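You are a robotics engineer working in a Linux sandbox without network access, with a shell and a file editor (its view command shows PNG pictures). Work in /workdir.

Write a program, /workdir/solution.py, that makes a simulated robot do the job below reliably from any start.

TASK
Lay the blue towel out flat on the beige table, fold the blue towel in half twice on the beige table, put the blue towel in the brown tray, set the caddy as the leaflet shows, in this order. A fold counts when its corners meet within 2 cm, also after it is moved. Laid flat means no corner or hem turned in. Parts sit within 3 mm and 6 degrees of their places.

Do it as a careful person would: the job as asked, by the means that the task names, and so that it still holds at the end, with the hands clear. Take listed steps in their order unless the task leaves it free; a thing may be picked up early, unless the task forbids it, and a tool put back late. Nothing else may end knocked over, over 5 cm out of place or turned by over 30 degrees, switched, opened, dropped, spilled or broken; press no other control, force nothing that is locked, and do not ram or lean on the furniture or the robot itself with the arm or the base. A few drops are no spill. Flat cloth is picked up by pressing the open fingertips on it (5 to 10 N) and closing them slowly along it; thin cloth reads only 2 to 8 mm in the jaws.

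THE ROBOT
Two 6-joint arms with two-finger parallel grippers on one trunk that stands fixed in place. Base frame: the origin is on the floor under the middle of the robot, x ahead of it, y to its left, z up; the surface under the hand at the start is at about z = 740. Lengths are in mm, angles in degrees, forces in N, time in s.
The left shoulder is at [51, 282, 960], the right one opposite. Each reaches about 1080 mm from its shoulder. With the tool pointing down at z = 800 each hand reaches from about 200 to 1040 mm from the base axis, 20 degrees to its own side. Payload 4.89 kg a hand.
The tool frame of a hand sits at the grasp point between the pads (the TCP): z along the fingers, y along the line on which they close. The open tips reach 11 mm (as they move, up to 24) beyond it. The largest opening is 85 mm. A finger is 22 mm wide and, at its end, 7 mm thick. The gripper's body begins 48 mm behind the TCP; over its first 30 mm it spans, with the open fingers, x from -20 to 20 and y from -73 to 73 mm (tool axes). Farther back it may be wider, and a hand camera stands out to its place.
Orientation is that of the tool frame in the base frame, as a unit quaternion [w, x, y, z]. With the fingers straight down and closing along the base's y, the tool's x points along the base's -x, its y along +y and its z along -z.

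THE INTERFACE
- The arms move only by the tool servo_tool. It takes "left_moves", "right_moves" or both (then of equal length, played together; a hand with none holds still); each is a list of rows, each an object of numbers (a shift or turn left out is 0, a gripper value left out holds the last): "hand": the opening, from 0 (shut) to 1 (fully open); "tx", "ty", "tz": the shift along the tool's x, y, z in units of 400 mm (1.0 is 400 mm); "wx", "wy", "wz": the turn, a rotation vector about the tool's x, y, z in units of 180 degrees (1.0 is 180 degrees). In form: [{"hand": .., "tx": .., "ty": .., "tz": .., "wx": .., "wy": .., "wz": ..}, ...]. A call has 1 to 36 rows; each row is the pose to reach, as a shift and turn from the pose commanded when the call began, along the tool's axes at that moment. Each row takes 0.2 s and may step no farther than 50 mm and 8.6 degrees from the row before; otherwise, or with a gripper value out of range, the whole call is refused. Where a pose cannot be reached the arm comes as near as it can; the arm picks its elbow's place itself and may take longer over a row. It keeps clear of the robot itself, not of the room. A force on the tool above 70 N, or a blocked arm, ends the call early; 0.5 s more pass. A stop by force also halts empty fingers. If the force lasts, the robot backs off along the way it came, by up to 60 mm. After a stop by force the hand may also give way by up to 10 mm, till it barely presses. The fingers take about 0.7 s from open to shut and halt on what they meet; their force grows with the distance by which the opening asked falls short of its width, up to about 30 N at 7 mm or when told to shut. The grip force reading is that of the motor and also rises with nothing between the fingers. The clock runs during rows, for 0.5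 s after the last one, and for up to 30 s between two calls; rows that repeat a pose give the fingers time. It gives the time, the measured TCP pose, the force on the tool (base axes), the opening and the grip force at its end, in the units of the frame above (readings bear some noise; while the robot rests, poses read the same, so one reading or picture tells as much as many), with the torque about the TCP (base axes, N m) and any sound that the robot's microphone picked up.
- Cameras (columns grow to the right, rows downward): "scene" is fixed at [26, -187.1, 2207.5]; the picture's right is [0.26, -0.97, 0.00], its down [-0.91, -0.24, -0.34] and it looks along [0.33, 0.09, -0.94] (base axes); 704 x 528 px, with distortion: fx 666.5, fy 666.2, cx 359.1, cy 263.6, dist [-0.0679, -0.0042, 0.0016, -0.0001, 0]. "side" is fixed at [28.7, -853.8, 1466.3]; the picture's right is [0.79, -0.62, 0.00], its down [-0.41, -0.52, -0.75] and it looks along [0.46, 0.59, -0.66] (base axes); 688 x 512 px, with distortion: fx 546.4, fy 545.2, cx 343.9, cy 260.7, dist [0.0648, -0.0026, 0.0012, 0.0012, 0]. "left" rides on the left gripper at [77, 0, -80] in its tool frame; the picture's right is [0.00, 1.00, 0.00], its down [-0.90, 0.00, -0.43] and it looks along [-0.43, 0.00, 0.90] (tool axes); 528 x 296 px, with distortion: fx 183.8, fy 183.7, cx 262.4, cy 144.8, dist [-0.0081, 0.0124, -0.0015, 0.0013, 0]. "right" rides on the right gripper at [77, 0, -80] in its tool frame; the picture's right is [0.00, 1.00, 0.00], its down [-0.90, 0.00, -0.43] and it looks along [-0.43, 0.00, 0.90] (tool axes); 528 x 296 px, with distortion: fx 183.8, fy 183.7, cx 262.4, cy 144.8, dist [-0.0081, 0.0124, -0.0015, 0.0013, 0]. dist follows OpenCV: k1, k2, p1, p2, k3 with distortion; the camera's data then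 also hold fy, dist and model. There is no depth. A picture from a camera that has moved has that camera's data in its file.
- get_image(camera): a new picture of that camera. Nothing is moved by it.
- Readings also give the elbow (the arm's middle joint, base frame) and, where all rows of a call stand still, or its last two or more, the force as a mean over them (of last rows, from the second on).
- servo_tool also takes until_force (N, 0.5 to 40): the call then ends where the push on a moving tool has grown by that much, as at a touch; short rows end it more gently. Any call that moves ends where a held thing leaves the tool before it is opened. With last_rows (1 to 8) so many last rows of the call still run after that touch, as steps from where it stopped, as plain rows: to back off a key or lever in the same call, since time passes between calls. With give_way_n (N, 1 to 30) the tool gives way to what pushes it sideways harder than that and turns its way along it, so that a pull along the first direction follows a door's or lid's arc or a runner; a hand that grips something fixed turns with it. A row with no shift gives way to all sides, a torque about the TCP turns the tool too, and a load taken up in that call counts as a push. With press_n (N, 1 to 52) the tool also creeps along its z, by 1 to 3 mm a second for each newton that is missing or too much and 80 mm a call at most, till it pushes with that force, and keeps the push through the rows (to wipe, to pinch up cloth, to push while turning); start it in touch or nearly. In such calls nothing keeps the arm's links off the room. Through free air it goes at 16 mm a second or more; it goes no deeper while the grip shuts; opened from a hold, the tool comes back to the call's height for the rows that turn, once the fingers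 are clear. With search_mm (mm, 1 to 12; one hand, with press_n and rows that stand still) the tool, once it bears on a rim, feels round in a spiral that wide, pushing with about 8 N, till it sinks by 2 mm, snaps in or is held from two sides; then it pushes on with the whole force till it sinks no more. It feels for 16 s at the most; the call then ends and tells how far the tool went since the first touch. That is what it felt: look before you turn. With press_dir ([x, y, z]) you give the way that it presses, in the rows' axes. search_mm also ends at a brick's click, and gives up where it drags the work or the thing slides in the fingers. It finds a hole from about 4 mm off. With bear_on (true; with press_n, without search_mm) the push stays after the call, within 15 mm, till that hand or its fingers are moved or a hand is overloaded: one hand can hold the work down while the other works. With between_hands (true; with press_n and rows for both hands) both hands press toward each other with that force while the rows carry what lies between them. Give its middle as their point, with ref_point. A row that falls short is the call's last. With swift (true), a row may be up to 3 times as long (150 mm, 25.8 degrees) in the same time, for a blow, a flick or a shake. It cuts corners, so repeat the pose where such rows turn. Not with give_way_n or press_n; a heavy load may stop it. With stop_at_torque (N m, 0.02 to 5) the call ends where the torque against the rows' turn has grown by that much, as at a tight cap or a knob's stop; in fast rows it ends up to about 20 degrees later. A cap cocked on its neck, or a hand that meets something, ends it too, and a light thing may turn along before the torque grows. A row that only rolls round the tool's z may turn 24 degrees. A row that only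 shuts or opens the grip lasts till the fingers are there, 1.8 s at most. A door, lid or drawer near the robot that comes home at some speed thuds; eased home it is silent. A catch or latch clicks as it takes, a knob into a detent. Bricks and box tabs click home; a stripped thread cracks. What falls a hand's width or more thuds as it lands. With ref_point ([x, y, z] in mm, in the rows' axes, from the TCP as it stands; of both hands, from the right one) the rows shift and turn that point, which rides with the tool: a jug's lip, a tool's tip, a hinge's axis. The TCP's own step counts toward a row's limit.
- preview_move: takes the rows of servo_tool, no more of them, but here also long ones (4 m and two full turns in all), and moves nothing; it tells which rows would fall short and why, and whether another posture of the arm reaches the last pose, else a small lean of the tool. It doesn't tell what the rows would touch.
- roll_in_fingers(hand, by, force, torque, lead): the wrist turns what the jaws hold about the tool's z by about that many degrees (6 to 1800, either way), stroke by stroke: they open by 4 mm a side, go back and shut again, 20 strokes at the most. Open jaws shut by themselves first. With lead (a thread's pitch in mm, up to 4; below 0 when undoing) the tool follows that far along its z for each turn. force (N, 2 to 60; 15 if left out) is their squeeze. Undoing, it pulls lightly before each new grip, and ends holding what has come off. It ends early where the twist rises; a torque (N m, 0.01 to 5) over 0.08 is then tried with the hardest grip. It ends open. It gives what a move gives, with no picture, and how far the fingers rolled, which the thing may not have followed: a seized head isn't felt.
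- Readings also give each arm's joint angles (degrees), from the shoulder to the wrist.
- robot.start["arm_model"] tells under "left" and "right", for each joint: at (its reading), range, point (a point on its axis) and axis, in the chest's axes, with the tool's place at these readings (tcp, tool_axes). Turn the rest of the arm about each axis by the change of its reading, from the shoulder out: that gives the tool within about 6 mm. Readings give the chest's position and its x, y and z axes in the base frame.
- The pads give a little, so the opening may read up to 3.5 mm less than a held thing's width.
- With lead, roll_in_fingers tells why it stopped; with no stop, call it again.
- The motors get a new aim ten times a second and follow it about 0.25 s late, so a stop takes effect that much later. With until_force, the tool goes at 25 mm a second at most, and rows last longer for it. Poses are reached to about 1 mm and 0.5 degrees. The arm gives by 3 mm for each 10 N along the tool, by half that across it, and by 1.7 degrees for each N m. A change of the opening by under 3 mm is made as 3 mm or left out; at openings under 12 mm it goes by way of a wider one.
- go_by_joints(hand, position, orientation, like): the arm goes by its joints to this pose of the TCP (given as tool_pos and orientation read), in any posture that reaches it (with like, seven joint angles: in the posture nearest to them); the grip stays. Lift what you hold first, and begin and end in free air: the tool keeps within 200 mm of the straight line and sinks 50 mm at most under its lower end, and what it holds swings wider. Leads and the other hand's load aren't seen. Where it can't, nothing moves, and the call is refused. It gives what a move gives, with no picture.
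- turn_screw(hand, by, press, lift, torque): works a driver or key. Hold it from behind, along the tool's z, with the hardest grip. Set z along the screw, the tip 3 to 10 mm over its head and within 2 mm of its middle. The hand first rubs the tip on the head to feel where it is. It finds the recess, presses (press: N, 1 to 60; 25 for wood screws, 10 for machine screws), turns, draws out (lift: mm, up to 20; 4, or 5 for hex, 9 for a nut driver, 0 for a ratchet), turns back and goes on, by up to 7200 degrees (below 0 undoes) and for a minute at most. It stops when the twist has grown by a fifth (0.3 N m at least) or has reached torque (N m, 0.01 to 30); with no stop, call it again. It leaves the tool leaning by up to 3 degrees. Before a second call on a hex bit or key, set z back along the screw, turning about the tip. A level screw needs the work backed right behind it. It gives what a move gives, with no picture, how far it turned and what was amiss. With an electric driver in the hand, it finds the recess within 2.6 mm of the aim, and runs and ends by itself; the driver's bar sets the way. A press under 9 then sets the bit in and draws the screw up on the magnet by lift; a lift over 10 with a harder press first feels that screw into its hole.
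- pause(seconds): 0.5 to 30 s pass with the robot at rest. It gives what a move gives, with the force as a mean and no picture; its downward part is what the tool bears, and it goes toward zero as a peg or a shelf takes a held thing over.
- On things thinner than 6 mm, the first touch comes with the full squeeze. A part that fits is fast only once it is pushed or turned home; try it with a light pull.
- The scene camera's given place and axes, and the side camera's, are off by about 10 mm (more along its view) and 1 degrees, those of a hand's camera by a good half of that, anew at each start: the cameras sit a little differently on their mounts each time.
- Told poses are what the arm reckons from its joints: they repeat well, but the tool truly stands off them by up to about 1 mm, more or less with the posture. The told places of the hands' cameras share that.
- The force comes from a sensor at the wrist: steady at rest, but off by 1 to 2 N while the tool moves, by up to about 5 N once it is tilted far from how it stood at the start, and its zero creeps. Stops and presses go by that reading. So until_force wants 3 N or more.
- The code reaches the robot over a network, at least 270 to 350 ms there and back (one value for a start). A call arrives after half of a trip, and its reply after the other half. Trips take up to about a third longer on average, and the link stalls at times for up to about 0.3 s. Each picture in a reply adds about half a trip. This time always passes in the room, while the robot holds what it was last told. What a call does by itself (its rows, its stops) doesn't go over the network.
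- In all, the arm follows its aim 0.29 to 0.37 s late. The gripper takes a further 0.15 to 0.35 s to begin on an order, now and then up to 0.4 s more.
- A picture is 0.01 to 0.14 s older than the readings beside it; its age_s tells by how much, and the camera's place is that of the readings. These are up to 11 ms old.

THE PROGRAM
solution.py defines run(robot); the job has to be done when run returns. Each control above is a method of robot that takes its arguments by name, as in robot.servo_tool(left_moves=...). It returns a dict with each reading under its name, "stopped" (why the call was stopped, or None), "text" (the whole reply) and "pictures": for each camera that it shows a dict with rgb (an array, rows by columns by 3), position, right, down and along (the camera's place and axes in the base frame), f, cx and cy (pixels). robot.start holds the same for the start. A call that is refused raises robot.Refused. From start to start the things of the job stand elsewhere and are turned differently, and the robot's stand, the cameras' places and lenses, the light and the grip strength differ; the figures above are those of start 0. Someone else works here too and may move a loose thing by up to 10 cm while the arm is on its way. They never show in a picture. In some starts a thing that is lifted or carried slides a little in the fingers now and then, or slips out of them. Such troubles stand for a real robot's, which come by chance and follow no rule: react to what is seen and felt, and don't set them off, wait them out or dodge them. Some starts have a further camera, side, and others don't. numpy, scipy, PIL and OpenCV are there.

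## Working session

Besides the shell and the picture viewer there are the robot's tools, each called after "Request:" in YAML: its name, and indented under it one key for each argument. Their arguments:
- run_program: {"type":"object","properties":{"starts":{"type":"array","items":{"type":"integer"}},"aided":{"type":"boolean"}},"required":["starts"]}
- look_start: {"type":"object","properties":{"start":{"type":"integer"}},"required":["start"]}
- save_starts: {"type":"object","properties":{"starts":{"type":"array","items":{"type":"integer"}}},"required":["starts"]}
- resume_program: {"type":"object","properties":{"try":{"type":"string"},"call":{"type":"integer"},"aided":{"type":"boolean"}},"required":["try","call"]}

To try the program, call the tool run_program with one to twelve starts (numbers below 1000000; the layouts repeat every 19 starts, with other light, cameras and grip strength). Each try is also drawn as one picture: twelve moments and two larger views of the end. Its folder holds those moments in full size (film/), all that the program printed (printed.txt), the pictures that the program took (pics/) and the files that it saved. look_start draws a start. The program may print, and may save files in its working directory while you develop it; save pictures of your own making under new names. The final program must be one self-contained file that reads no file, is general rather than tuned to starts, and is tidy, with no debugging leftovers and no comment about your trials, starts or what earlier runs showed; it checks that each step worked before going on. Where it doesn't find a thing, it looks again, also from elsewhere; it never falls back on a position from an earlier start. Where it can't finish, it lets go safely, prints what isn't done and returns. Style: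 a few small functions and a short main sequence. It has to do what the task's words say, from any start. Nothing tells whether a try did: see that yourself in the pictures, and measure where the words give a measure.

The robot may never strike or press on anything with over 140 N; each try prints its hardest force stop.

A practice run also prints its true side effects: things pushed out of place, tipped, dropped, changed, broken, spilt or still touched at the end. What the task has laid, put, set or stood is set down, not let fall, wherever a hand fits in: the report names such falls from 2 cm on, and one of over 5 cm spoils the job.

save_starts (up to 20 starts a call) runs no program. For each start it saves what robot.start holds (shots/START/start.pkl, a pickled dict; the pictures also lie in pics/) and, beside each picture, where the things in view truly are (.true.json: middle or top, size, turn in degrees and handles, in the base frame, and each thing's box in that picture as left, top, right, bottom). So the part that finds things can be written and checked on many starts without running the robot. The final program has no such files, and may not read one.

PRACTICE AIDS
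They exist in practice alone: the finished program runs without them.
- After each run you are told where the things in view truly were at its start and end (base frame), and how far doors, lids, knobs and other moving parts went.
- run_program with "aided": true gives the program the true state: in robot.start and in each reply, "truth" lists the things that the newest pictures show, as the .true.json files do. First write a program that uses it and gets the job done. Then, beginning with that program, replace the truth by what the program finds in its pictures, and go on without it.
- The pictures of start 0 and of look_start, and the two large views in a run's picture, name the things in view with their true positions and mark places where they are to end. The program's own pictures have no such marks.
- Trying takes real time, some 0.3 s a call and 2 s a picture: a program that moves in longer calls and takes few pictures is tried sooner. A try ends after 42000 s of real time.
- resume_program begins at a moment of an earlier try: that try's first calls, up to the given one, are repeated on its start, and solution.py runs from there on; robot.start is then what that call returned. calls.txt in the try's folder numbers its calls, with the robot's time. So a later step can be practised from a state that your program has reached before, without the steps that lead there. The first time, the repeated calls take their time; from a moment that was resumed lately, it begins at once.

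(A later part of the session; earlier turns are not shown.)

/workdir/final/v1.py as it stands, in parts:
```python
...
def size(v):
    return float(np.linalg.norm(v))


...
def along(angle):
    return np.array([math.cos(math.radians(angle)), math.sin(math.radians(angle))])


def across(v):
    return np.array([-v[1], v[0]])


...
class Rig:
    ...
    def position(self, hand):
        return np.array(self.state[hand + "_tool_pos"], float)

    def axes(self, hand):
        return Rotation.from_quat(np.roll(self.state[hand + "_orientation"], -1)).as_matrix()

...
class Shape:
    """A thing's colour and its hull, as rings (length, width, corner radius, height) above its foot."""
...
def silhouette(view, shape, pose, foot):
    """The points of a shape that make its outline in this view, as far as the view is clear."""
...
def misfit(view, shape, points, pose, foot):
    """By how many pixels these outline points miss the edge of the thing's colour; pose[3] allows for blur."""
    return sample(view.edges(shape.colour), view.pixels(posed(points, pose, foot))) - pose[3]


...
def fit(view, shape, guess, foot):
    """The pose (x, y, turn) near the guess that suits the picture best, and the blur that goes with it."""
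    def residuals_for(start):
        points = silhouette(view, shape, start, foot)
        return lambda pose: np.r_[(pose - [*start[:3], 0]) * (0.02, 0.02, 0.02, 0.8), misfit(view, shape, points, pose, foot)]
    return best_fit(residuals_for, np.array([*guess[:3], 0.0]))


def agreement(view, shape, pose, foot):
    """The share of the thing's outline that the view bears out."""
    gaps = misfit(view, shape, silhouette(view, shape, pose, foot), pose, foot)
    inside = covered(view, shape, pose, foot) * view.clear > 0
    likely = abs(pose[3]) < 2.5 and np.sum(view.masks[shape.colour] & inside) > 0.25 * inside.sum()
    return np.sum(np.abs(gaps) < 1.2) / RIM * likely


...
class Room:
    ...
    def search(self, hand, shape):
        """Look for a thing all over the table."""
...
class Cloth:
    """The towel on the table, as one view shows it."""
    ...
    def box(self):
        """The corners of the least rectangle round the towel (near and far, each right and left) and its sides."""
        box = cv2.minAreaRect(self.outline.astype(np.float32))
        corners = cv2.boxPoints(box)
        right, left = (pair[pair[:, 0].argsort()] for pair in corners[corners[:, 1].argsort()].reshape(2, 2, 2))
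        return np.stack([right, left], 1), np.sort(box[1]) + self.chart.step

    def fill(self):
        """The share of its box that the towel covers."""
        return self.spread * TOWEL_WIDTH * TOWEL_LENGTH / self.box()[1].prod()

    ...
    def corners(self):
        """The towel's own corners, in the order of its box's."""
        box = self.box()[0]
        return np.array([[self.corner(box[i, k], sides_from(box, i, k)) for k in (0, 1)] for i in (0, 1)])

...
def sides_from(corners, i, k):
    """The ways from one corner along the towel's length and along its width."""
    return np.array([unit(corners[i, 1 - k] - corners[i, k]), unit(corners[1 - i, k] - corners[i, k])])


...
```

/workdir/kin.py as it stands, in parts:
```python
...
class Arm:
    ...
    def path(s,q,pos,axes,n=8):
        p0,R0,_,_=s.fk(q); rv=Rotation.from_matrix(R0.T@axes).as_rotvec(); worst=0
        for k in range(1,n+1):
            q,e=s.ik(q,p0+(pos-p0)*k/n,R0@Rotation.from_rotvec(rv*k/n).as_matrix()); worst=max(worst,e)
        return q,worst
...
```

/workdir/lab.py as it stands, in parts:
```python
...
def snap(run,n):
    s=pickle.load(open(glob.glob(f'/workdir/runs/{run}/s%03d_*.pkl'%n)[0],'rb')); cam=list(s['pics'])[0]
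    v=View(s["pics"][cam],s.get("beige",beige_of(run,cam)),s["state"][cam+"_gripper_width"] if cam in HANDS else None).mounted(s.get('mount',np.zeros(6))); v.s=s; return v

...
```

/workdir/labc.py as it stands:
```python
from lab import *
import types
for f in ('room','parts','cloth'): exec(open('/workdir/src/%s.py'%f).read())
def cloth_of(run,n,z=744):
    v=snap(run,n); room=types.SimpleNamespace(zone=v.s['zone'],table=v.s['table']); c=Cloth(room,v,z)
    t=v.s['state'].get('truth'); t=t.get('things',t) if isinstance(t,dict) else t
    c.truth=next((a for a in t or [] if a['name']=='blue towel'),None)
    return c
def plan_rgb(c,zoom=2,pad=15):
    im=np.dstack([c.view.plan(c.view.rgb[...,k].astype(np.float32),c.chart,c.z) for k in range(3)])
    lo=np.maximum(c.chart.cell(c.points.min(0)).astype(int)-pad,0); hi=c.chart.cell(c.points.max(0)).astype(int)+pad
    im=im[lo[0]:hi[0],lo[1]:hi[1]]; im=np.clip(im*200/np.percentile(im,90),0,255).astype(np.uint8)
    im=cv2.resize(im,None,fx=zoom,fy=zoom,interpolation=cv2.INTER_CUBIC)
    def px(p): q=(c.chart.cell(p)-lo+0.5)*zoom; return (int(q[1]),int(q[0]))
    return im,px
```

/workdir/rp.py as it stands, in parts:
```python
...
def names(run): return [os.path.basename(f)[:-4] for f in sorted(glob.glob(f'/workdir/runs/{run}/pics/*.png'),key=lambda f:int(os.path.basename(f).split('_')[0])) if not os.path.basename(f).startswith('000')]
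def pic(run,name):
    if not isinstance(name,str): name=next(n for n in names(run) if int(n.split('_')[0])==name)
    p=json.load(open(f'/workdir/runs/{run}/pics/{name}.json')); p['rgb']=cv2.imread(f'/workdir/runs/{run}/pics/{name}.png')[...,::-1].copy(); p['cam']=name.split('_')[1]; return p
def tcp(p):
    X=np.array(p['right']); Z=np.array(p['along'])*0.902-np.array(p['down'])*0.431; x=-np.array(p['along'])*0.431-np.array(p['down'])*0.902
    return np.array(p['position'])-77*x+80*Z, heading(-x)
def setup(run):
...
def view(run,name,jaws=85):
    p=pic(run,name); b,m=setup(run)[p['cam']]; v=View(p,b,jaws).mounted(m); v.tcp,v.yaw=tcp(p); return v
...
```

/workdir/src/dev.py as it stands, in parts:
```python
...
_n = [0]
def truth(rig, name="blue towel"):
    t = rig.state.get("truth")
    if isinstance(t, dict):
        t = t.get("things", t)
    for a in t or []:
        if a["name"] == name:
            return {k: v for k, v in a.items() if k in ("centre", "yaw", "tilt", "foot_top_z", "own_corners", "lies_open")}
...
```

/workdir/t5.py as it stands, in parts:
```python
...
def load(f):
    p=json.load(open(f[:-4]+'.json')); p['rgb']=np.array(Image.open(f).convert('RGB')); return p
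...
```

```bash
cd /workdir && cat > an5.py <<'EOF'
from rp import *
import re
def C(l): return np.array(re.findall(r'\((-?\d+),(-?\d+),(-?\d+)\)',l),float)
sp=lambda c:np.linalg.norm(c[:,None,:2]-c[:,:2],axis=-1).max()
S=[]
for d in sorted(glob.glob('runs/029_*')+glob.glob('runs/030_*')):
    run=d[5:]; on=False
    for l in open(d+'/log.txt'):
        w=l.split()
        if not w: continue
        if w[0]=='CARRY' and w[1][0]=='(': on=True; name=re.search(r'\(.*?\)',l)[0]; a=b=None; seen=None
        if not on: continue
        if w[0]=='LOOK' and w[2]=='seetowel': a=int(w[1])
        if w[0]=='LOOK' and w[2]=='layercorners': b=int(w[1])
        if w[0]=='GAP2': seen=float(w[2])
        if w[0]=='ROUND': on=False
        if w[0]=='CARRIED':
            on=False
            if a and b and len(C(l))>=4:
                va,vb=snap(run,a),snap(run,b); c=C(l)[-4:]
                S.append(dict(run=run,name=name,va=va,vb=vb,zone=va.s['zone'],table=va.s['table'],true=sp(c),c=c,seen=seen)); del va.s,vb.s
for k in range(114,126):
    run='034_start%d'%k; ns=names(run); tb=setup(run)['table']
    cand=[i for i,n in enumerate(ns) if n.endswith('right') and abs(tcp(pic(run,n))[0][2]-835)<3]
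    i=cand[-1]
    S.append(dict(run=run,name='(f)',va=view(run,ns[i-1]),vb=view(run,ns[i]),zone=tb.mean(0)-(160,0),table=tb,true=66 if k==116 else 14,c=None,seen=0))
for s in S:
    for v in (s['va'],s['vb']): v.distances={}
pickle.dump(S,open('v/tray.pkl','wb')); print(len(S))
EOF
python3 an5.py
cat > an6.py <<'EOF'
from rp import *
S=pickle.load(open('v/tray.pkl','rb'))
def notch(cloth,near,inward,aside):
    # depth of the deepest dent of the loose end
    q=(cloth.outline-near)@np.array([inward,aside]).T
    hull=cv2.convexHull(q.astype(np.float32))
    rim=q[(q[:,0]<45)&(q[:,1]>15)&(q[:,1]<120)]
    return max(cv2.pointPolygonTest(hull,tuple(map(float,p)),True) for p in rim)
def side_notch(cloth,near,inward,aside):
    q=(cloth.outline-near)@np.array([inward,aside]).T
    hull=cv2.convexHull(q.astype(np.float32))
    rim=q[(q[:,1]<35)&(q[:,0]>10)&(q[:,0]<150)]
    return max(cv2.pointPolygonTest(hull,tuple(map(float,p)),True) for p in rim)
ims=[]
for s in sorted(S,key=lambda s:s['true']):
    room=types.SimpleNamespace(zone=s['zone'],table=s['table'])
    try:
        A=Cloth(room,s['va'],756); B=Cloth(room,s['vb'],760)
        cs=A.corners(); o=s['vb'].origin[:2]
        idx=min(np.ndindex(2,2),key=lambda i:size(cs[i]-o))
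        ways=sides_from(cs,*idx); inward,aside=sorted(ways,key=lambda w:-abs(w[0]))
        print('%-13s %-12s true %3.0f seen %5.1f'%(s['run'],s['name'],s['true'],s['seen'] or -1),A.box()[1].round(),'fill %.3f spread %.3f'%(A.fill(),A.spread),'notch far %.1f close %.1f side %.1f %.1f'%(notch(A,cs[idx],inward,aside),notch(B,cs[idx],inward,aside),side_notch(A,cs[idx],inward,aside),side_notch(B,cs[idx],inward,aside)))
    except Exception as e: print(s['run'],s['name'],s['true'],'ERR',e)
EOF
python3 an6.py
```

```text
56
030_start104  (0)          true  10 seen  11.6 [154. 227.] fill 0.896 spread 0.254 notch far 6.7 close 2.0 side 5.3 4.2
030_start111  (0)          true  10 seen  12.4 [151. 236.] fill 0.924 spread 0.267 notch far 5.7 close 2.0 side 5.0 8.1
029_start76   (0, 25, 0)   true  10 seen   7.1 [158. 206.] fill 0.849 spread 0.225 notch far 13.7 close 43.9 side 10.6 9.8
029_start94   (20, 30, 0)  true  10 seen  27.9 [156. 225.] fill 0.800 spread 0.229 notch far 9.2 close 51.8 side 9.1 15.2
029_start86   (35, 15, 0)  true  10 seen   8.8 [155. 208.] fill 0.865 spread 0.227 notch far 6.8 close 49.9 side 9.8 13.5
029_start80   (0, 25, 30)  true  11 seen  12.2 [148. 240.] fill 0.925 spread 0.269 notch far 2.0 close 5.3 side 5.6 4.9
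029_start94   (20, 30, 0)  true  11 seen  12.9 [151. 246.] fill 0.916 spread 0.277 notch far 6.0 close 2.0 side 6.0 4.8
030_start109  (0)          true  11 seen  14.7 [149. 239.] fill 0.931 spread 0.269 notch far 3.8 close 3.8 side 7.5 6.4
029_start79   (20, 30, 0)  true  11 seen  12.1 [154. 220.] fill 0.843 spread 0.233 notch far 8.6 close 54.1 side 12.2 12.7
029_start76   (35, 15, 20) true  12 seen  12.3 [147. 236.] fill 0.940 spread 0.267 notch far 5.3 close 3.7 side 4.2 3.1
030_start99   (0)          true  12 seen  11.0 [155. 215.] fill 0.885 spread 0.241 notch far 8.3 close 3.5 side 4.5 6.9
029_start87   (35, 15, 20) true  12 seen  10.9 [156. 222.] fill 0.863 spread 0.244 notch far 6.8 close 51.6 side 9.1 21.3
030_start113  (0)          true  12 seen  15.1 [149. 243.] fill 0.910 spread 0.269 notch far 3.0 close 4.3 side 7.0 7.2
030_start110  (0)          true  12 seen  10.1 [157. 212.] fill 0.893 spread 0.241 notch far 8.3 close 7.1 side 6.9 9.9
029_start94 (35, 0, 0) 13.0 ERR the towel shows no corner where one should be
030_start101  (0)          true  13 seen  13.9 [152. 235.] fill 0.923 spread 0.269 notch far 4.0 close 3.5 side 6.6 7.0
029_start81   (35, 15, 0)  true  13 seen  13.1 [158. 216.] fill 0.868 spread 0.241 notch far 8.1 close 44.1 side 7.3 5.4
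029_start87   (35, 15, 0)  true  13 seen  17.0 [153. 235.] fill 0.898 spread 0.264 notch far 6.4 close 4.0 side 10.4 10.0
029_start94   (35, 15, 0)  true  14 seen  15.7 [151. 248.] fill 0.863 spread 0.262 notch far 4.9 close 45.8 side 10.8 14.9
034_start114  (f)          true  14 seen  -1.0 [149. 231.] fill 0.923 spread 0.259 notch far 5.0 close 12.3 side 6.2 6.2
034_start115  (f)          true  14 seen  -1.0 [149. 243.] fill 0.906 spread 0.268 notch far 1.9 close 5.5 side 6.1 5.1
034_start117  (f)          true  14 seen  -1.0 [151. 230.] fill 0.933 spread 0.264 notch far 5.1 close 4.5 side 7.0 5.1
034_start118  (f)          true  14 seen  -1.0 [151. 237.] fill 0.919 spread 0.268 notch far 8.9 close 4.7 side 4.2 4.0
034_start119  (f)          true  14 seen  -1.0 [148. 244.] fill 0.930 spread 0.273 notch far 6.8 close 2.8 side 3.7 4.0
034_start120  (f)          true  14 seen  -1.0 [153. 234.] fill 0.902 spread 0.263 notch far 8.5 close 4.4 side 6.8 9.2
034_start121  (f)          true  14 seen  -1.0 [151. 251.] fill 0.912 spread 0.282 notch far 3.7 close 39.8 side 5.1 6.4
034_start122  (f)          true  14 seen  -1.0 [149. 237.] fill 0.898 spread 0.258 notch far 8.6 close 6.0 side 3.5 4.0
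034_start123  (f)          true  14 seen  -1.0 [149. 219.] fill 0.895 spread 0.238 notch far 8.1 close 47.7 side 6.8 9.5
034_start124  (f)          true  14 seen  -1.0 [150. 235.] fill 0.916 spread 0.264 notch far 4.9 close 3.4 side 6.0 6.8
034_start125  (f)          true  14 seen  -1.0 [158. 218.] fill 0.854 spread 0.240 notch far 5.8 close 7.1 side 8.1 12.3
029_start94   (35, 0, 0)   true  14 seen  14.9 [151. 238.] fill 0.921 spread 0.270 notch far 6.2 close 2.4 side 6.6 5.5
030_start107  (0)          true  14 seen  13.8 [150. 238.] fill 0.925 spread 0.269 notch far 6.1 close 8.3 side 5.3 3.8
029_start94   (35, 15, 20) true  15 seen  16.7 [152. 244.] fill 0.865 spread 0.261 notch far 5.8 close 46.4 side 11.9 13.3
029_start94   (0, 25, 30)  true  15 seen  16.9 [156. 234.] fill 0.829 spread 0.245 notch far 8.1 close 46.1 side 8.6 13.4
030_start96   (0)          true  16 seen   8.5 [153. 224.] fill 0.887 spread 0.248 notch far 6.1 close 4.4 side 7.9 11.3
029_start94   (0, 25, 0)   true  16 seen  18.1 [156. 231.] fill 0.834 spread 0.245 notch far 9.3 close 43.7 side 7.2 10.1
030_start112  (0)          true  16 seen  13.4 [159. 216.] fill 0.880 spread 0.246 notch far 10.0 close 7.8 side 8.5 20.8
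029_start77   (20, 30, 0)  true  16 seen  12.9 [160. 226.] fill 0.860 spread 0.254 notch far 10.4 close 45.5 side 8.6 5.6
029_start77   (0, 25, 30)  true  17 seen  12.7 [154. 231.] fill 0.903 spread 0.261 notch far 6.0 close 41.8 side 9.5 3.6
029_start76   (35, 15, 0)  true  17 seen  11.1 [166. 166.] fill 0.852 spread 0.191 notch far 8.2 close 39.0 side 10.2 25.3
030_start108  (0)          true  17 seen  16.0 [154. 232.] fill 0.916 spread 0.266 notch far 5.4 close 2.8 side 3.7 6.3
029_start83   (35, 15, 0)  true  17 seen  13.3 [147. 242.] fill 0.925 spread 0.268 notch far 6.0 close 5.3 side 6.6 7.7
029_start87   (50, 0, 0)   true  18 seen  14.1 [153. 235.] fill 0.909 spread 0.265 notch far 3.8 close 6.0 side 9.5 6.4
029_start94   (50, 0, 0)   true  18 seen  19.5 [150. 245.] fill 0.895 spread 0.268 notch far 5.6 close 44.5 side 10.3 10.9
029_start88   (0, 25, 30)  true  18 seen  14.7 [156. 241.] fill 0.906 spread 0.277 notch far 7.5 close 35.4 side 5.9 3.9
029_start79   (50, 0, 0)   true  19 seen  35.8 [169. 179.] fill 0.823 spread 0.203 notch far 14.1 close 43.7 side 5.1 8.9
029_start79   (35, 0, 0)   true  20 seen  11.2 [164. 169.] fill 0.859 spread 0.194 notch far 3.3 close 33.6 side 6.4 9.2
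029_start79   (35, 15, 0)  true  23 seen  17.6 [160. 200.] fill 0.793 spread 0.206 notch far 16.6 close 55.1 side 10.1 23.3
029_start78   (35, 0, 0)   true  38 seen   9.0 [152. 234.] fill 0.920 spread 0.266 notch far 3.6 close 9.2 side 6.0 5.2
029_start83   (20, 30, 0)  true  46 seen   3.0 [156. 198.] fill 0.902 spread 0.227 notch far 9.2 close 48.1 side 7.1 6.2
029_start79   (35, 15, 20) true  46 seen   3.6 [160. 196.] fill 0.845 spread 0.216 notch far 3.1 close 1.8 side 6.1 7.0
029_start80   (0, 25, 30)  true  56 seen   7.6 [155. 221.] fill 0.825 spread 0.230 notch far 14.9 close 48.7 side 9.5 11.0
029_start87   (0, 25, 30)  true  63 seen   3.2 [163. 196.] fill 0.870 spread 0.226 notch far 5.6 close 38.5 side 8.1 6.6
034_start116  (f)          true  66 seen  -1.0 [150. 222.] fill 0.893 spread 0.242 notch far 15.5 close 18.6 side 7.0 5.7
029_start88   (0, 25, 0)   true  73 seen   3.1 [164. 208.] fill 0.878 spread 0.244 notch far 8.2 close 41.2 side 4.1 2.0
029_start76   (35, 0, 0)   true  94 seen  11.6 [159. 207.] fill 0.884 spread 0.238 notch far 8.2 close 9.5 side 8.1 11.6
```

```bash
cd /workdir && cat > an7.py <<'EOF'
from lab import *
import re
def C(l): return np.array(re.findall(r'\((-?\d+),(-?\d+),(-?\d+)\)',l),float)
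def things(st):
    t=st.get('truth'); t=t.get('things',t) if isinstance(t,dict) else t
    return {a['name']:a for a in t or []}
for d in sorted(glob.glob('runs/030_*')):
    on=False
    for l in open(d+'/log.txt'):
        w=l.split()
        if not w: continue
        if w[0]=='CARRY' and w[1][0]=='(': on=True; c0=C(l); order=np.argsort(c0[:,2]); line=d[-3:]
        if not on: continue
        if w[0]=='ROUND': on=False
        if w[0]=='touch': line+=' t'+w[1]
        if w[0]=='shut': line+=' w'+w[w.index('w')+1]+' g'+w[w.index('g')+1]
        if w[0]=='pressed': line+=' P'+w[1]+' w'+w[w.index('w')+1]
        if w[0]=='PEEK' and w[2] in('hung','over','low','opened'):
            st=pickle.load(open(glob.glob(d+'/s%03d_*'%int(w[1]))[0],'rb'))['state']; p=np.array(st[w[3]+'_tool_pos']); R=Rotation.from_quat(np.roll(st[w[3]+'_orientation'],-1)).as_matrix(); tip=p+R[:,2]*24
            if w[2]=='opened': tip=p+R[:,2]*11-(42.5,0,0)
            c=C(l)[order]
            line+=' |%s z%d '%(w[2][:2],tip[2])+' '.join('%d/%d'%(a[0]-tip[0],a[2]-tip[2]) for a in c[[0,3]])
        if w[0]=='LOOK' and w[2]=='seetowel':
            st=pickle.load(open(glob.glob(d+'/s%03d_*'%int(w[1]))[0],'rb'))['state']; t=things(st).get('blue towel'); sz=t and t['size']
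        if w[0]=='CARRIED' or w[0]=='TROUBLE':
            print(line,'size',sz); on=False
print(t)
EOF
python3 an7.py
```

```text
Traceback (most recent call last):
  File "/workdir/an7.py", line 24, in <module>
    st=pickle.load(open(glob.glob(d+'/s%03d_*'%int(w[1]))[0],'rb'))['state']; t=things(st).get('blue towel'); sz=t and t['size']
                                                                                                                       ~^^^^^^^^
KeyError: 'size'
```

```bash
cd /workdir && sed -i "s/sz=t and t\['size'\]/sz=t and {k:v for k,v in t.items() if k in ('top','height','size','centre','extent')}/" an7.py && python3 an7.py | cut -c1-400
```

```text
101 t2.5 w18.2 g26.6 |hu z919 12/-40 31/0 |ov z800 23/-37 25/14 |lo z772 32/-24 24/-3 P769.2 w16.6 |op z763 111/-15 101/4 size {'centre': [732.0, -493.0, 757.0]}
103 t2.1 w16.7 g28.8 |hu z921 22/-47 27/-4 |ov z799 23/-49 26/8 |lo z774 51/-19 29/-2 P772.9 w14.7 |op z762 125/-7 103/4 size {'centre': [443.0, -688.0, 759.0]}
103 t2.9 w18.0 g24.9 |hu z921 15/-42 34/-6 |ov z798 31/-33 32/13 |lo z773 37/-25 35/-4 P769.5 w16.5 |op z762 110/-11 102/7 size {'centre': [433.0, -689.0, 757.0]}
103 t2.4 w20.0 g25.2 |hu z920 6/-40 33/0 |ov z799 16/-41 27/12 |lo z774 29/-26 28/0 P770.8 w16.5 |op z763 119/-15 106/4 size {'centre': [436.0, -691.0, 758.0]}
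103 t2.2 w18.0 g26.0 |hu z920 21/-44 36/-3 |ov z798 36/-39 30/10 |lo z773 42/-25 33/-4 P771.8 w16.5 |op z761 106/-11 98/6 size {'centre': [431.0, -689.0, 757.0]}
103 t2.4 w20.0 g25.8 |hu z921 22/-43 36/1 |ov z799 21/-50 31/19 |lo z774 45/-24 33/4 P773.7 w14.1 |op z765 91/-17 106/8 size {'centre': [442.0, -686.0, 759.0]}
103 t3.0 w17.6 g26.7 |hu z919 8/-49 33/-2 |ov z800 25/-50 31/10 |lo z773 45/-25 35/-3 P771.0 w16.1 |op z768 54/-20 56/-4 size {'centre': [410.0, -686.0, 762.0]}
104 t2.6 w16.8 g37.4 |hu z920 29/-27 32/5 |ov z798 38/-17 25/19 |lo z775 42/-7 34/10 P773.6 w14.8 |op z764 103/-14 94/4 size {'centre': [441.0, -690.0, 760.0]}
107 t2.5 w18.4 g19.5 |hu z921 6/-42 31/-1 |ov z800 21/-39 27/12 |lo z773 33/-25 30/-2 P771.9 w16.9 |op z763 123/-15 110/3 size {'centre': [786.0, -543.0, 758.0]}
108 t3.6 w16.1 g37.6 |hu z922 22/-33 32/2 |ov z799 32/-26 24/14 |lo z775 36/-25 31/2 P773.8 w14.9 |op z775 77/-27 70/-9 size {'centre': [708.0, -489.0, 758.0]}
109 t2.4 w18.5 g21.7 |hu z920 11/-42 33/-2 |ov z800 24/-38 32/13 |lo z772 37/-24 34/-1 P765.4 w16.4 |op z762 108/-14 102/5 size {'centre': [429.0, -692.0, 756.0]}
110 t2.4 w16.5 g34.7 |hu z920 13/-47 35/-3 |ov z800 32/-49 33/15 |lo z772 51/-24 35/0 P771.9 w14.3 |op z759 86/-9 73/6 size {'centre': [469.0, -533.0, 760.0]}
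111 t2.4 w17.2 g34.3 |hu z920 8/-41 31/-1 |ov z799 20/-39 27/13 |lo z773 33/-25 34/0 P768.8 w15.6 |op z764 99/-16 92/2 size {'centre': [474.0, -539.0, 757.0]}
112 t3.4 w19.9 g23.5 |hu z921 28/-34 36/5 |ov z799 40/-24 27/19 |lo z774 35/-26 37/8 P770.9 w15.5 |op z766 77/-16 69/9 size {'centre': [766.0, -438.0, 761.0]}
113 t2.8 w16.9 g34.5 |hu z919 19/-46 34/-12 |ov z799 33/-39 35/7 |lo z772 40/-24 34/-7 P768.3 w15.1 |op z763 104/-15 99/9 size {'centre': [478.0, -338.0, 757.0]}
t96 t2.9 w16.5 g30.7 |hu z922 19/-29 38/8 |ov z798 27/-27 31/25 |lo z776 41/-7 35/16 P775.6 w14.3 |op z762 67/-10 68/13 size {'centre': [783.0, -441.0, 763.0]}
t96 t2.8 w17.6 g29.8 |hu z921 24/-41 37/1 |ov z798 40/-29 31/19 |lo z777 48/-21 36/9 P776.2 w16.5 |op z772 89/-23 82/-2 size {'centre': [775.0, -435.0, 760.0]}
t99 t2.8 w17.3 g27.2 |hu z920 13/-30 30/0 |ov z799 22/-27 24/13 |lo z775 37/-13 34/12 P774.4 w15.6 |op z768 85/-20 80/-3 size {'centre': [536.0, -70.0, 761.0]}
{'name': 'blue towel', 'centre': [536.0, -70.0, 761.0], 'corners': [[629.0, -142.0, 748.0], [627.0, -4.0, 759.0], [429.0, -2.0, 759.0], [437.0, -139.0, 758.0]], 'top_z': 794.0, 'own_corners': [[627.0, -4.0, 759.0], [618.0, -6.0, 765.0], [623.0, -6.0, 748.0], [629.0, -10.0, 752.0]], 'lies_open': 0.23}
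```

```bash
cd /workdir && python3 hv.py '027_*,030_*' | cut -c1-170; sed -i "s/('top','height','size','centre','extent')/('top_z',)/" an7.py && python3 an7.py | awk '{print $1, $NF}' | tr '\n' ' '
```

```text
mug mean off [-2.17 -0.87] [12.89  3.67] caddy est-true [-2.21  0.26] part-tcp [ 0.12 -1.04]
     030_start101 [ 0.6 -2.5] [ 0.  -1.1] [ 1.  -0.6] 5.8
     030_start108 [ 2.5 -1.5] [1.7 0.6] [ 0.  -2.5] 7.0
     030_start111 [ 1.2 -2.5] [1.1 0.6] [-0.6 -2.9] 8.1
     030_start112 [ 0.5 -2.5] [ 1.6 -0.7] [-0.5 -1.3] 5.8
     030_start96 [-65.2  16.5] [-64.7  16.2] [-0.5  0.7] None
     030_start96 [1.8 0.2] [ 0. -2.] [1.8 0.5] 19.1
bud jar mean off [-0.22 -0.78] [1.53 1.28] caddy est-true [-0.15 -0.53] part-tcp [ 0.03 -0.19]
     027_start45 [-6.  2.] [-5.1 -0.1] [-0.1  2.2] None
     027_start45 [ 1. -1.] [-0.5 -0.2] [ 0.7 -0.9] 5.9
     027_start46 [-1.  1.] [-1.2 -0.8] [0.8 1.3] 3.4
     027_start50 [ 0. -3.] [-0.6 -1. ] [ 0.3 -1.5] 7.2
     030_start113 [ 1. -2.] [ 0.1 -0.5] [ 0.6 -0.9] 6.3
jar lid mean off [ 0.14 -0.23] [0.69 0.73] caddy est-true [ 0.12 -0.48] part-tcp [-0.01  0.45]
soap dish mean off [-0.37 -0.82] [1.08 0.78] caddy est-true [ 0.16 -0.43] part-tcp [-0.25 26.76]
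     030_start107 [ 1.7 -2. ] [-0.3 -1.2] [ 1.6 27. ] 5.2
     030_start109 [ 0.9 -0. ] [-0.2  0.7] [ 0.6 26.1] 4.8
soap mean off [ 0.14 -0.83] [1.05 1.44] caddy est-true [ 0.1  -0.26] part-tcp [ 0.14 -0.55]
101 777.0} 103 788.0} 103 776.0} 103 796.0} 103 778.0} 103 786.0} 103 806.0} 104 783.0} 107 792.0} 108 787.0} 109 777.0} 110 794.0} 111 777.0} 112 800.0} 113 785.0} t96 803.0} t96 796.0} t99 794.0} {'name': 0.23} 
```

```bash
cd /workdir && cat > an8.py <<'EOF'
from rp import *
def things(st):
    t=st.get('truth'); t=t.get('things',t) if isinstance(t,dict) else t
    return {a['name']:a for a in t or []}
V={k:[] for k in ('mug','jar','lid','dish','soap','caddy')}
for d in sorted(glob.glob('runs/027_*')+glob.glob('runs/030_*')+glob.glob('runs/029_*')):
    run=d[5:]
    for f in sorted(glob.glob(d+'/s*_locate.pkl')):
        n=int(os.path.basename(f)[1:4]); s=pickle.load(open(f,'rb'))
        if 'left' not in s['pics']: continue
        T=things(s['state']); p=np.array(s['state']['left_tool_pos'])
        for tag in V:
            nm,sh=NM[tag]
            if nm in T and size(np.array(T[nm]['centre'][:2])-p[:2])<12 and abs(p[2]-(940 if tag=='caddy' else 740+sh.height+80))<3 and T[nm]['centre'][2]<740+sh.height/2+3:
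                v=snap(run,n); t=T[nm]; y=tcp(s['pics']['left'])[1]; del v.s
                V[tag].append((run,v,np.array([*t['centre'][:2],t.get('yaw',0)+(90 if tag in('dish','soap') else 0)]),y))
pickle.dump(V,open('v/loc.pkl','wb')); print({k:len(v) for k,v in V.items()})
for tag in V:
    sh=NM[tag][1]; E=[]
    for run,v,t,y in V[tag]:
        q=fit(v,sh,t,740); e=q[:2]-t[:2]; E.append([e@along(y),e@across(along(y)),q[3],agreement(v,sh,q,740)])
    print(tag,np.mean(E,0),np.std(E,0))
EOF
python3 an8.py
```

```text
{'mug': 57, 'jar': 45, 'lid': 27, 'dish': 49, 'soap': 41, 'caddy': 175}
mug [ 0.59  0.17 -0.27  0.89] [0.83 0.63 0.23 0.1 ]
jar [0.38 0.15 0.21 0.99] [0.75 0.52 0.2  0.01]
lid [-0.13  0.02  0.12  0.99] [0.62 0.69 0.13 0.03]
dish [ 0.22 -0.23 -0.79  0.99] [0.75 0.68 0.16 0.02]
soap [ 0.55  0.24 -0.09  0.99] [0.71 0.56 0.18 0.02]
caddy [ 0.17 -0.36  0.3   0.83] [0.7  0.62 0.11 0.08]
```

```bash
cd /workdir && cat > an9.py <<'EOF'
from rp import *
V=pickle.load(open('v/loc.pkl','rb'))
def test(tag,*rings):
    sh=Shape('x',NM[tag][1].colour,*rings); E=[]
    for run,v,t,y in V[tag]:
        q=fit(v,sh,t,740); e=q[:2]-t[:2]; p=np.abs(misfit(v,sh,silhouette(v,sh,q,740),q,740)); E.append([e@along(y),e@across(along(y)),q[3],agreement(v,sh,q,740),np.median(p)])
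    print(tag,rings,np.mean(E,0),np.std(E,0)[:2])
test('mug',(54, 54, 27, 2), (56, 56, 28, 20), (56, 56, 28, 88))
test('mug',(54, 54, 27, 2), (56, 56, 28, 20), (56, 56, 28, 87))
test('mug',(54, 54, 27, 2), (56, 56, 28, 20), (56, 56, 28, 86))
test('mug',(54, 54, 27, 2), (56, 56, 28, 20), (56, 56, 28, 86),(53,53,26.5,88))
test('mug',(56, 56, 28, 2), (56, 56, 28, 88))
test('mug',(56, 56, 28, 0), (56, 56, 28, 87))
test('mug',(56, 56, 28, 2), (56, 56, 28, 87))
test('mug',(52, 52, 26, 2), (56, 56, 28, 20), (56, 56, 28, 88))
test('jar',(45, 45, 22.5, 2), (48, 48, 24, 40), (48, 48, 24, 70))
test('jar',(45, 45, 22.5, 2), (48, 48, 24, 40), (48, 48, 24, 69))
test('jar',(46, 46, 23, 2), (48, 48, 24, 40), (48, 48, 24, 69))
EOF
python3 an9.py
```

```text
mug ((54, 54, 27, 2), (56, 56, 28, 20), (56, 56, 28, 88)) [ 0.59  0.17 -0.27  0.89  0.29] [0.83 0.63]
mug ((54, 54, 27, 2), (56, 56, 28, 20), (56, 56, 28, 87)) [ 0.99  0.17 -0.45  0.89  0.29] [0.84 0.63]
mug ((54, 54, 27, 2), (56, 56, 28, 20), (56, 56, 28, 86)) [ 1.4   0.16 -0.62  0.89  0.29] [0.86 0.62]
mug ((54, 54, 27, 2), (56, 56, 28, 20), (56, 56, 28, 86), (53, 53, 26.5, 88)) [ 1.4   0.16 -0.62  0.89  0.29] [0.86 0.62]
mug ((56, 56, 28, 2), (56, 56, 28, 88)) [ 0.95  0.22 -0.09  0.87  0.35] [0.86 0.64]
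mug ((56, 56, 28, 0), (56, 56, 28, 87)) [ 1.47  0.24 -0.22  0.87  0.36] [0.86 0.64]
mug ((56, 56, 28, 2), (56, 56, 28, 87)) [ 1.35  0.21 -0.27  0.87  0.34] [0.81 0.63]
mug ((52, 52, 26, 2), (56, 56, 28, 20), (56, 56, 28, 88)) [ 0.28  0.13 -0.43  0.89  0.29] [0.91 0.63]
jar ((45, 45, 22.5, 2), (48, 48, 24, 40), (48, 48, 24, 70)) [0.38 0.15 0.21 0.99 0.23] [0.75 0.52]
jar ((45, 45, 22.5, 2), (48, 48, 24, 40), (48, 48, 24, 69)) [0.74 0.14 0.03 0.99 0.23] [0.75 0.52]
jar ((46, 46, 23, 2), (48, 48, 24, 40), (48, 48, 24, 69)) [0.98 0.15 0.15 0.99 0.26] [0.74 0.52]
```

```bash
cd /workdir && for k in $(seq 114 125); do echo "== $k $(tail -n 3 runs/034_start$k/calls.txt | head -1 | cut -c1-40)"; cat runs/034_start$k/printed.txt | cut -c1-120; done
```

```text
== 114 381 790.3 s servo_tool
The job is done.
== 115 706 1647.5 s servo_tool
Beginning again with the towel, as the corners of the second fold don't meet.
Beginning again with the towel, as the corners of the first fold don't meet.
The job is done.
== 116 390 804.2 s servo_tool
The job is done.
== 117 384 815.5 s servo_tool
The job is done.
== 118 735 1751.6 s servo_tool
Beginning again with the towel, as the towel doesn't lie neatly in the tray.
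The job is done.
== 119 512 1084.6 s servo_tool
Beginning again with the towel, as the corners of the second fold don't meet.
Stopped, as the soap dish could not be set in its place. Not done: setting the caddy.
== 120 343 706.1 s servo_tool
The job is done.
== 121 1222 2838.8 s servo_tool
Beginning again with the towel, as the folded towel is askew.
Beginning again with the towel, as the towel slipped out of the fingers.
Beginning again with the towel, as the folded towel is askew.
Beginning again with the towel, as the towel is not in view.
Beginning again with the towel, as the corners of the second fold don't meet.
The job is done.
== 122 400 850.9 s servo_tool
Stopped, as the soap dish could not be set in its place. Not done: setting the caddy.
== 123 453 941.1 s servo_tool
Beginning again with the towel, as the corners of the second fold don't meet.
Beginning again with the towel, as the towel is not in view.
The job is done.
== 124 665 1464.3 s servo_tool
Beginning again with the towel, as the folded towel is askew.
Beginning again with the towel, as the corners of the second fold don't meet.
Beginning again with the towel, as the towel is not in view.
The job is done.
== 125 1010 2284.4 s servo_tool
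Beginning again with the towel, as the towel doesn't lie neatly in the tray.
Beginning again with the towel, as the corners of the second fold don't meet.
The job is done.
```

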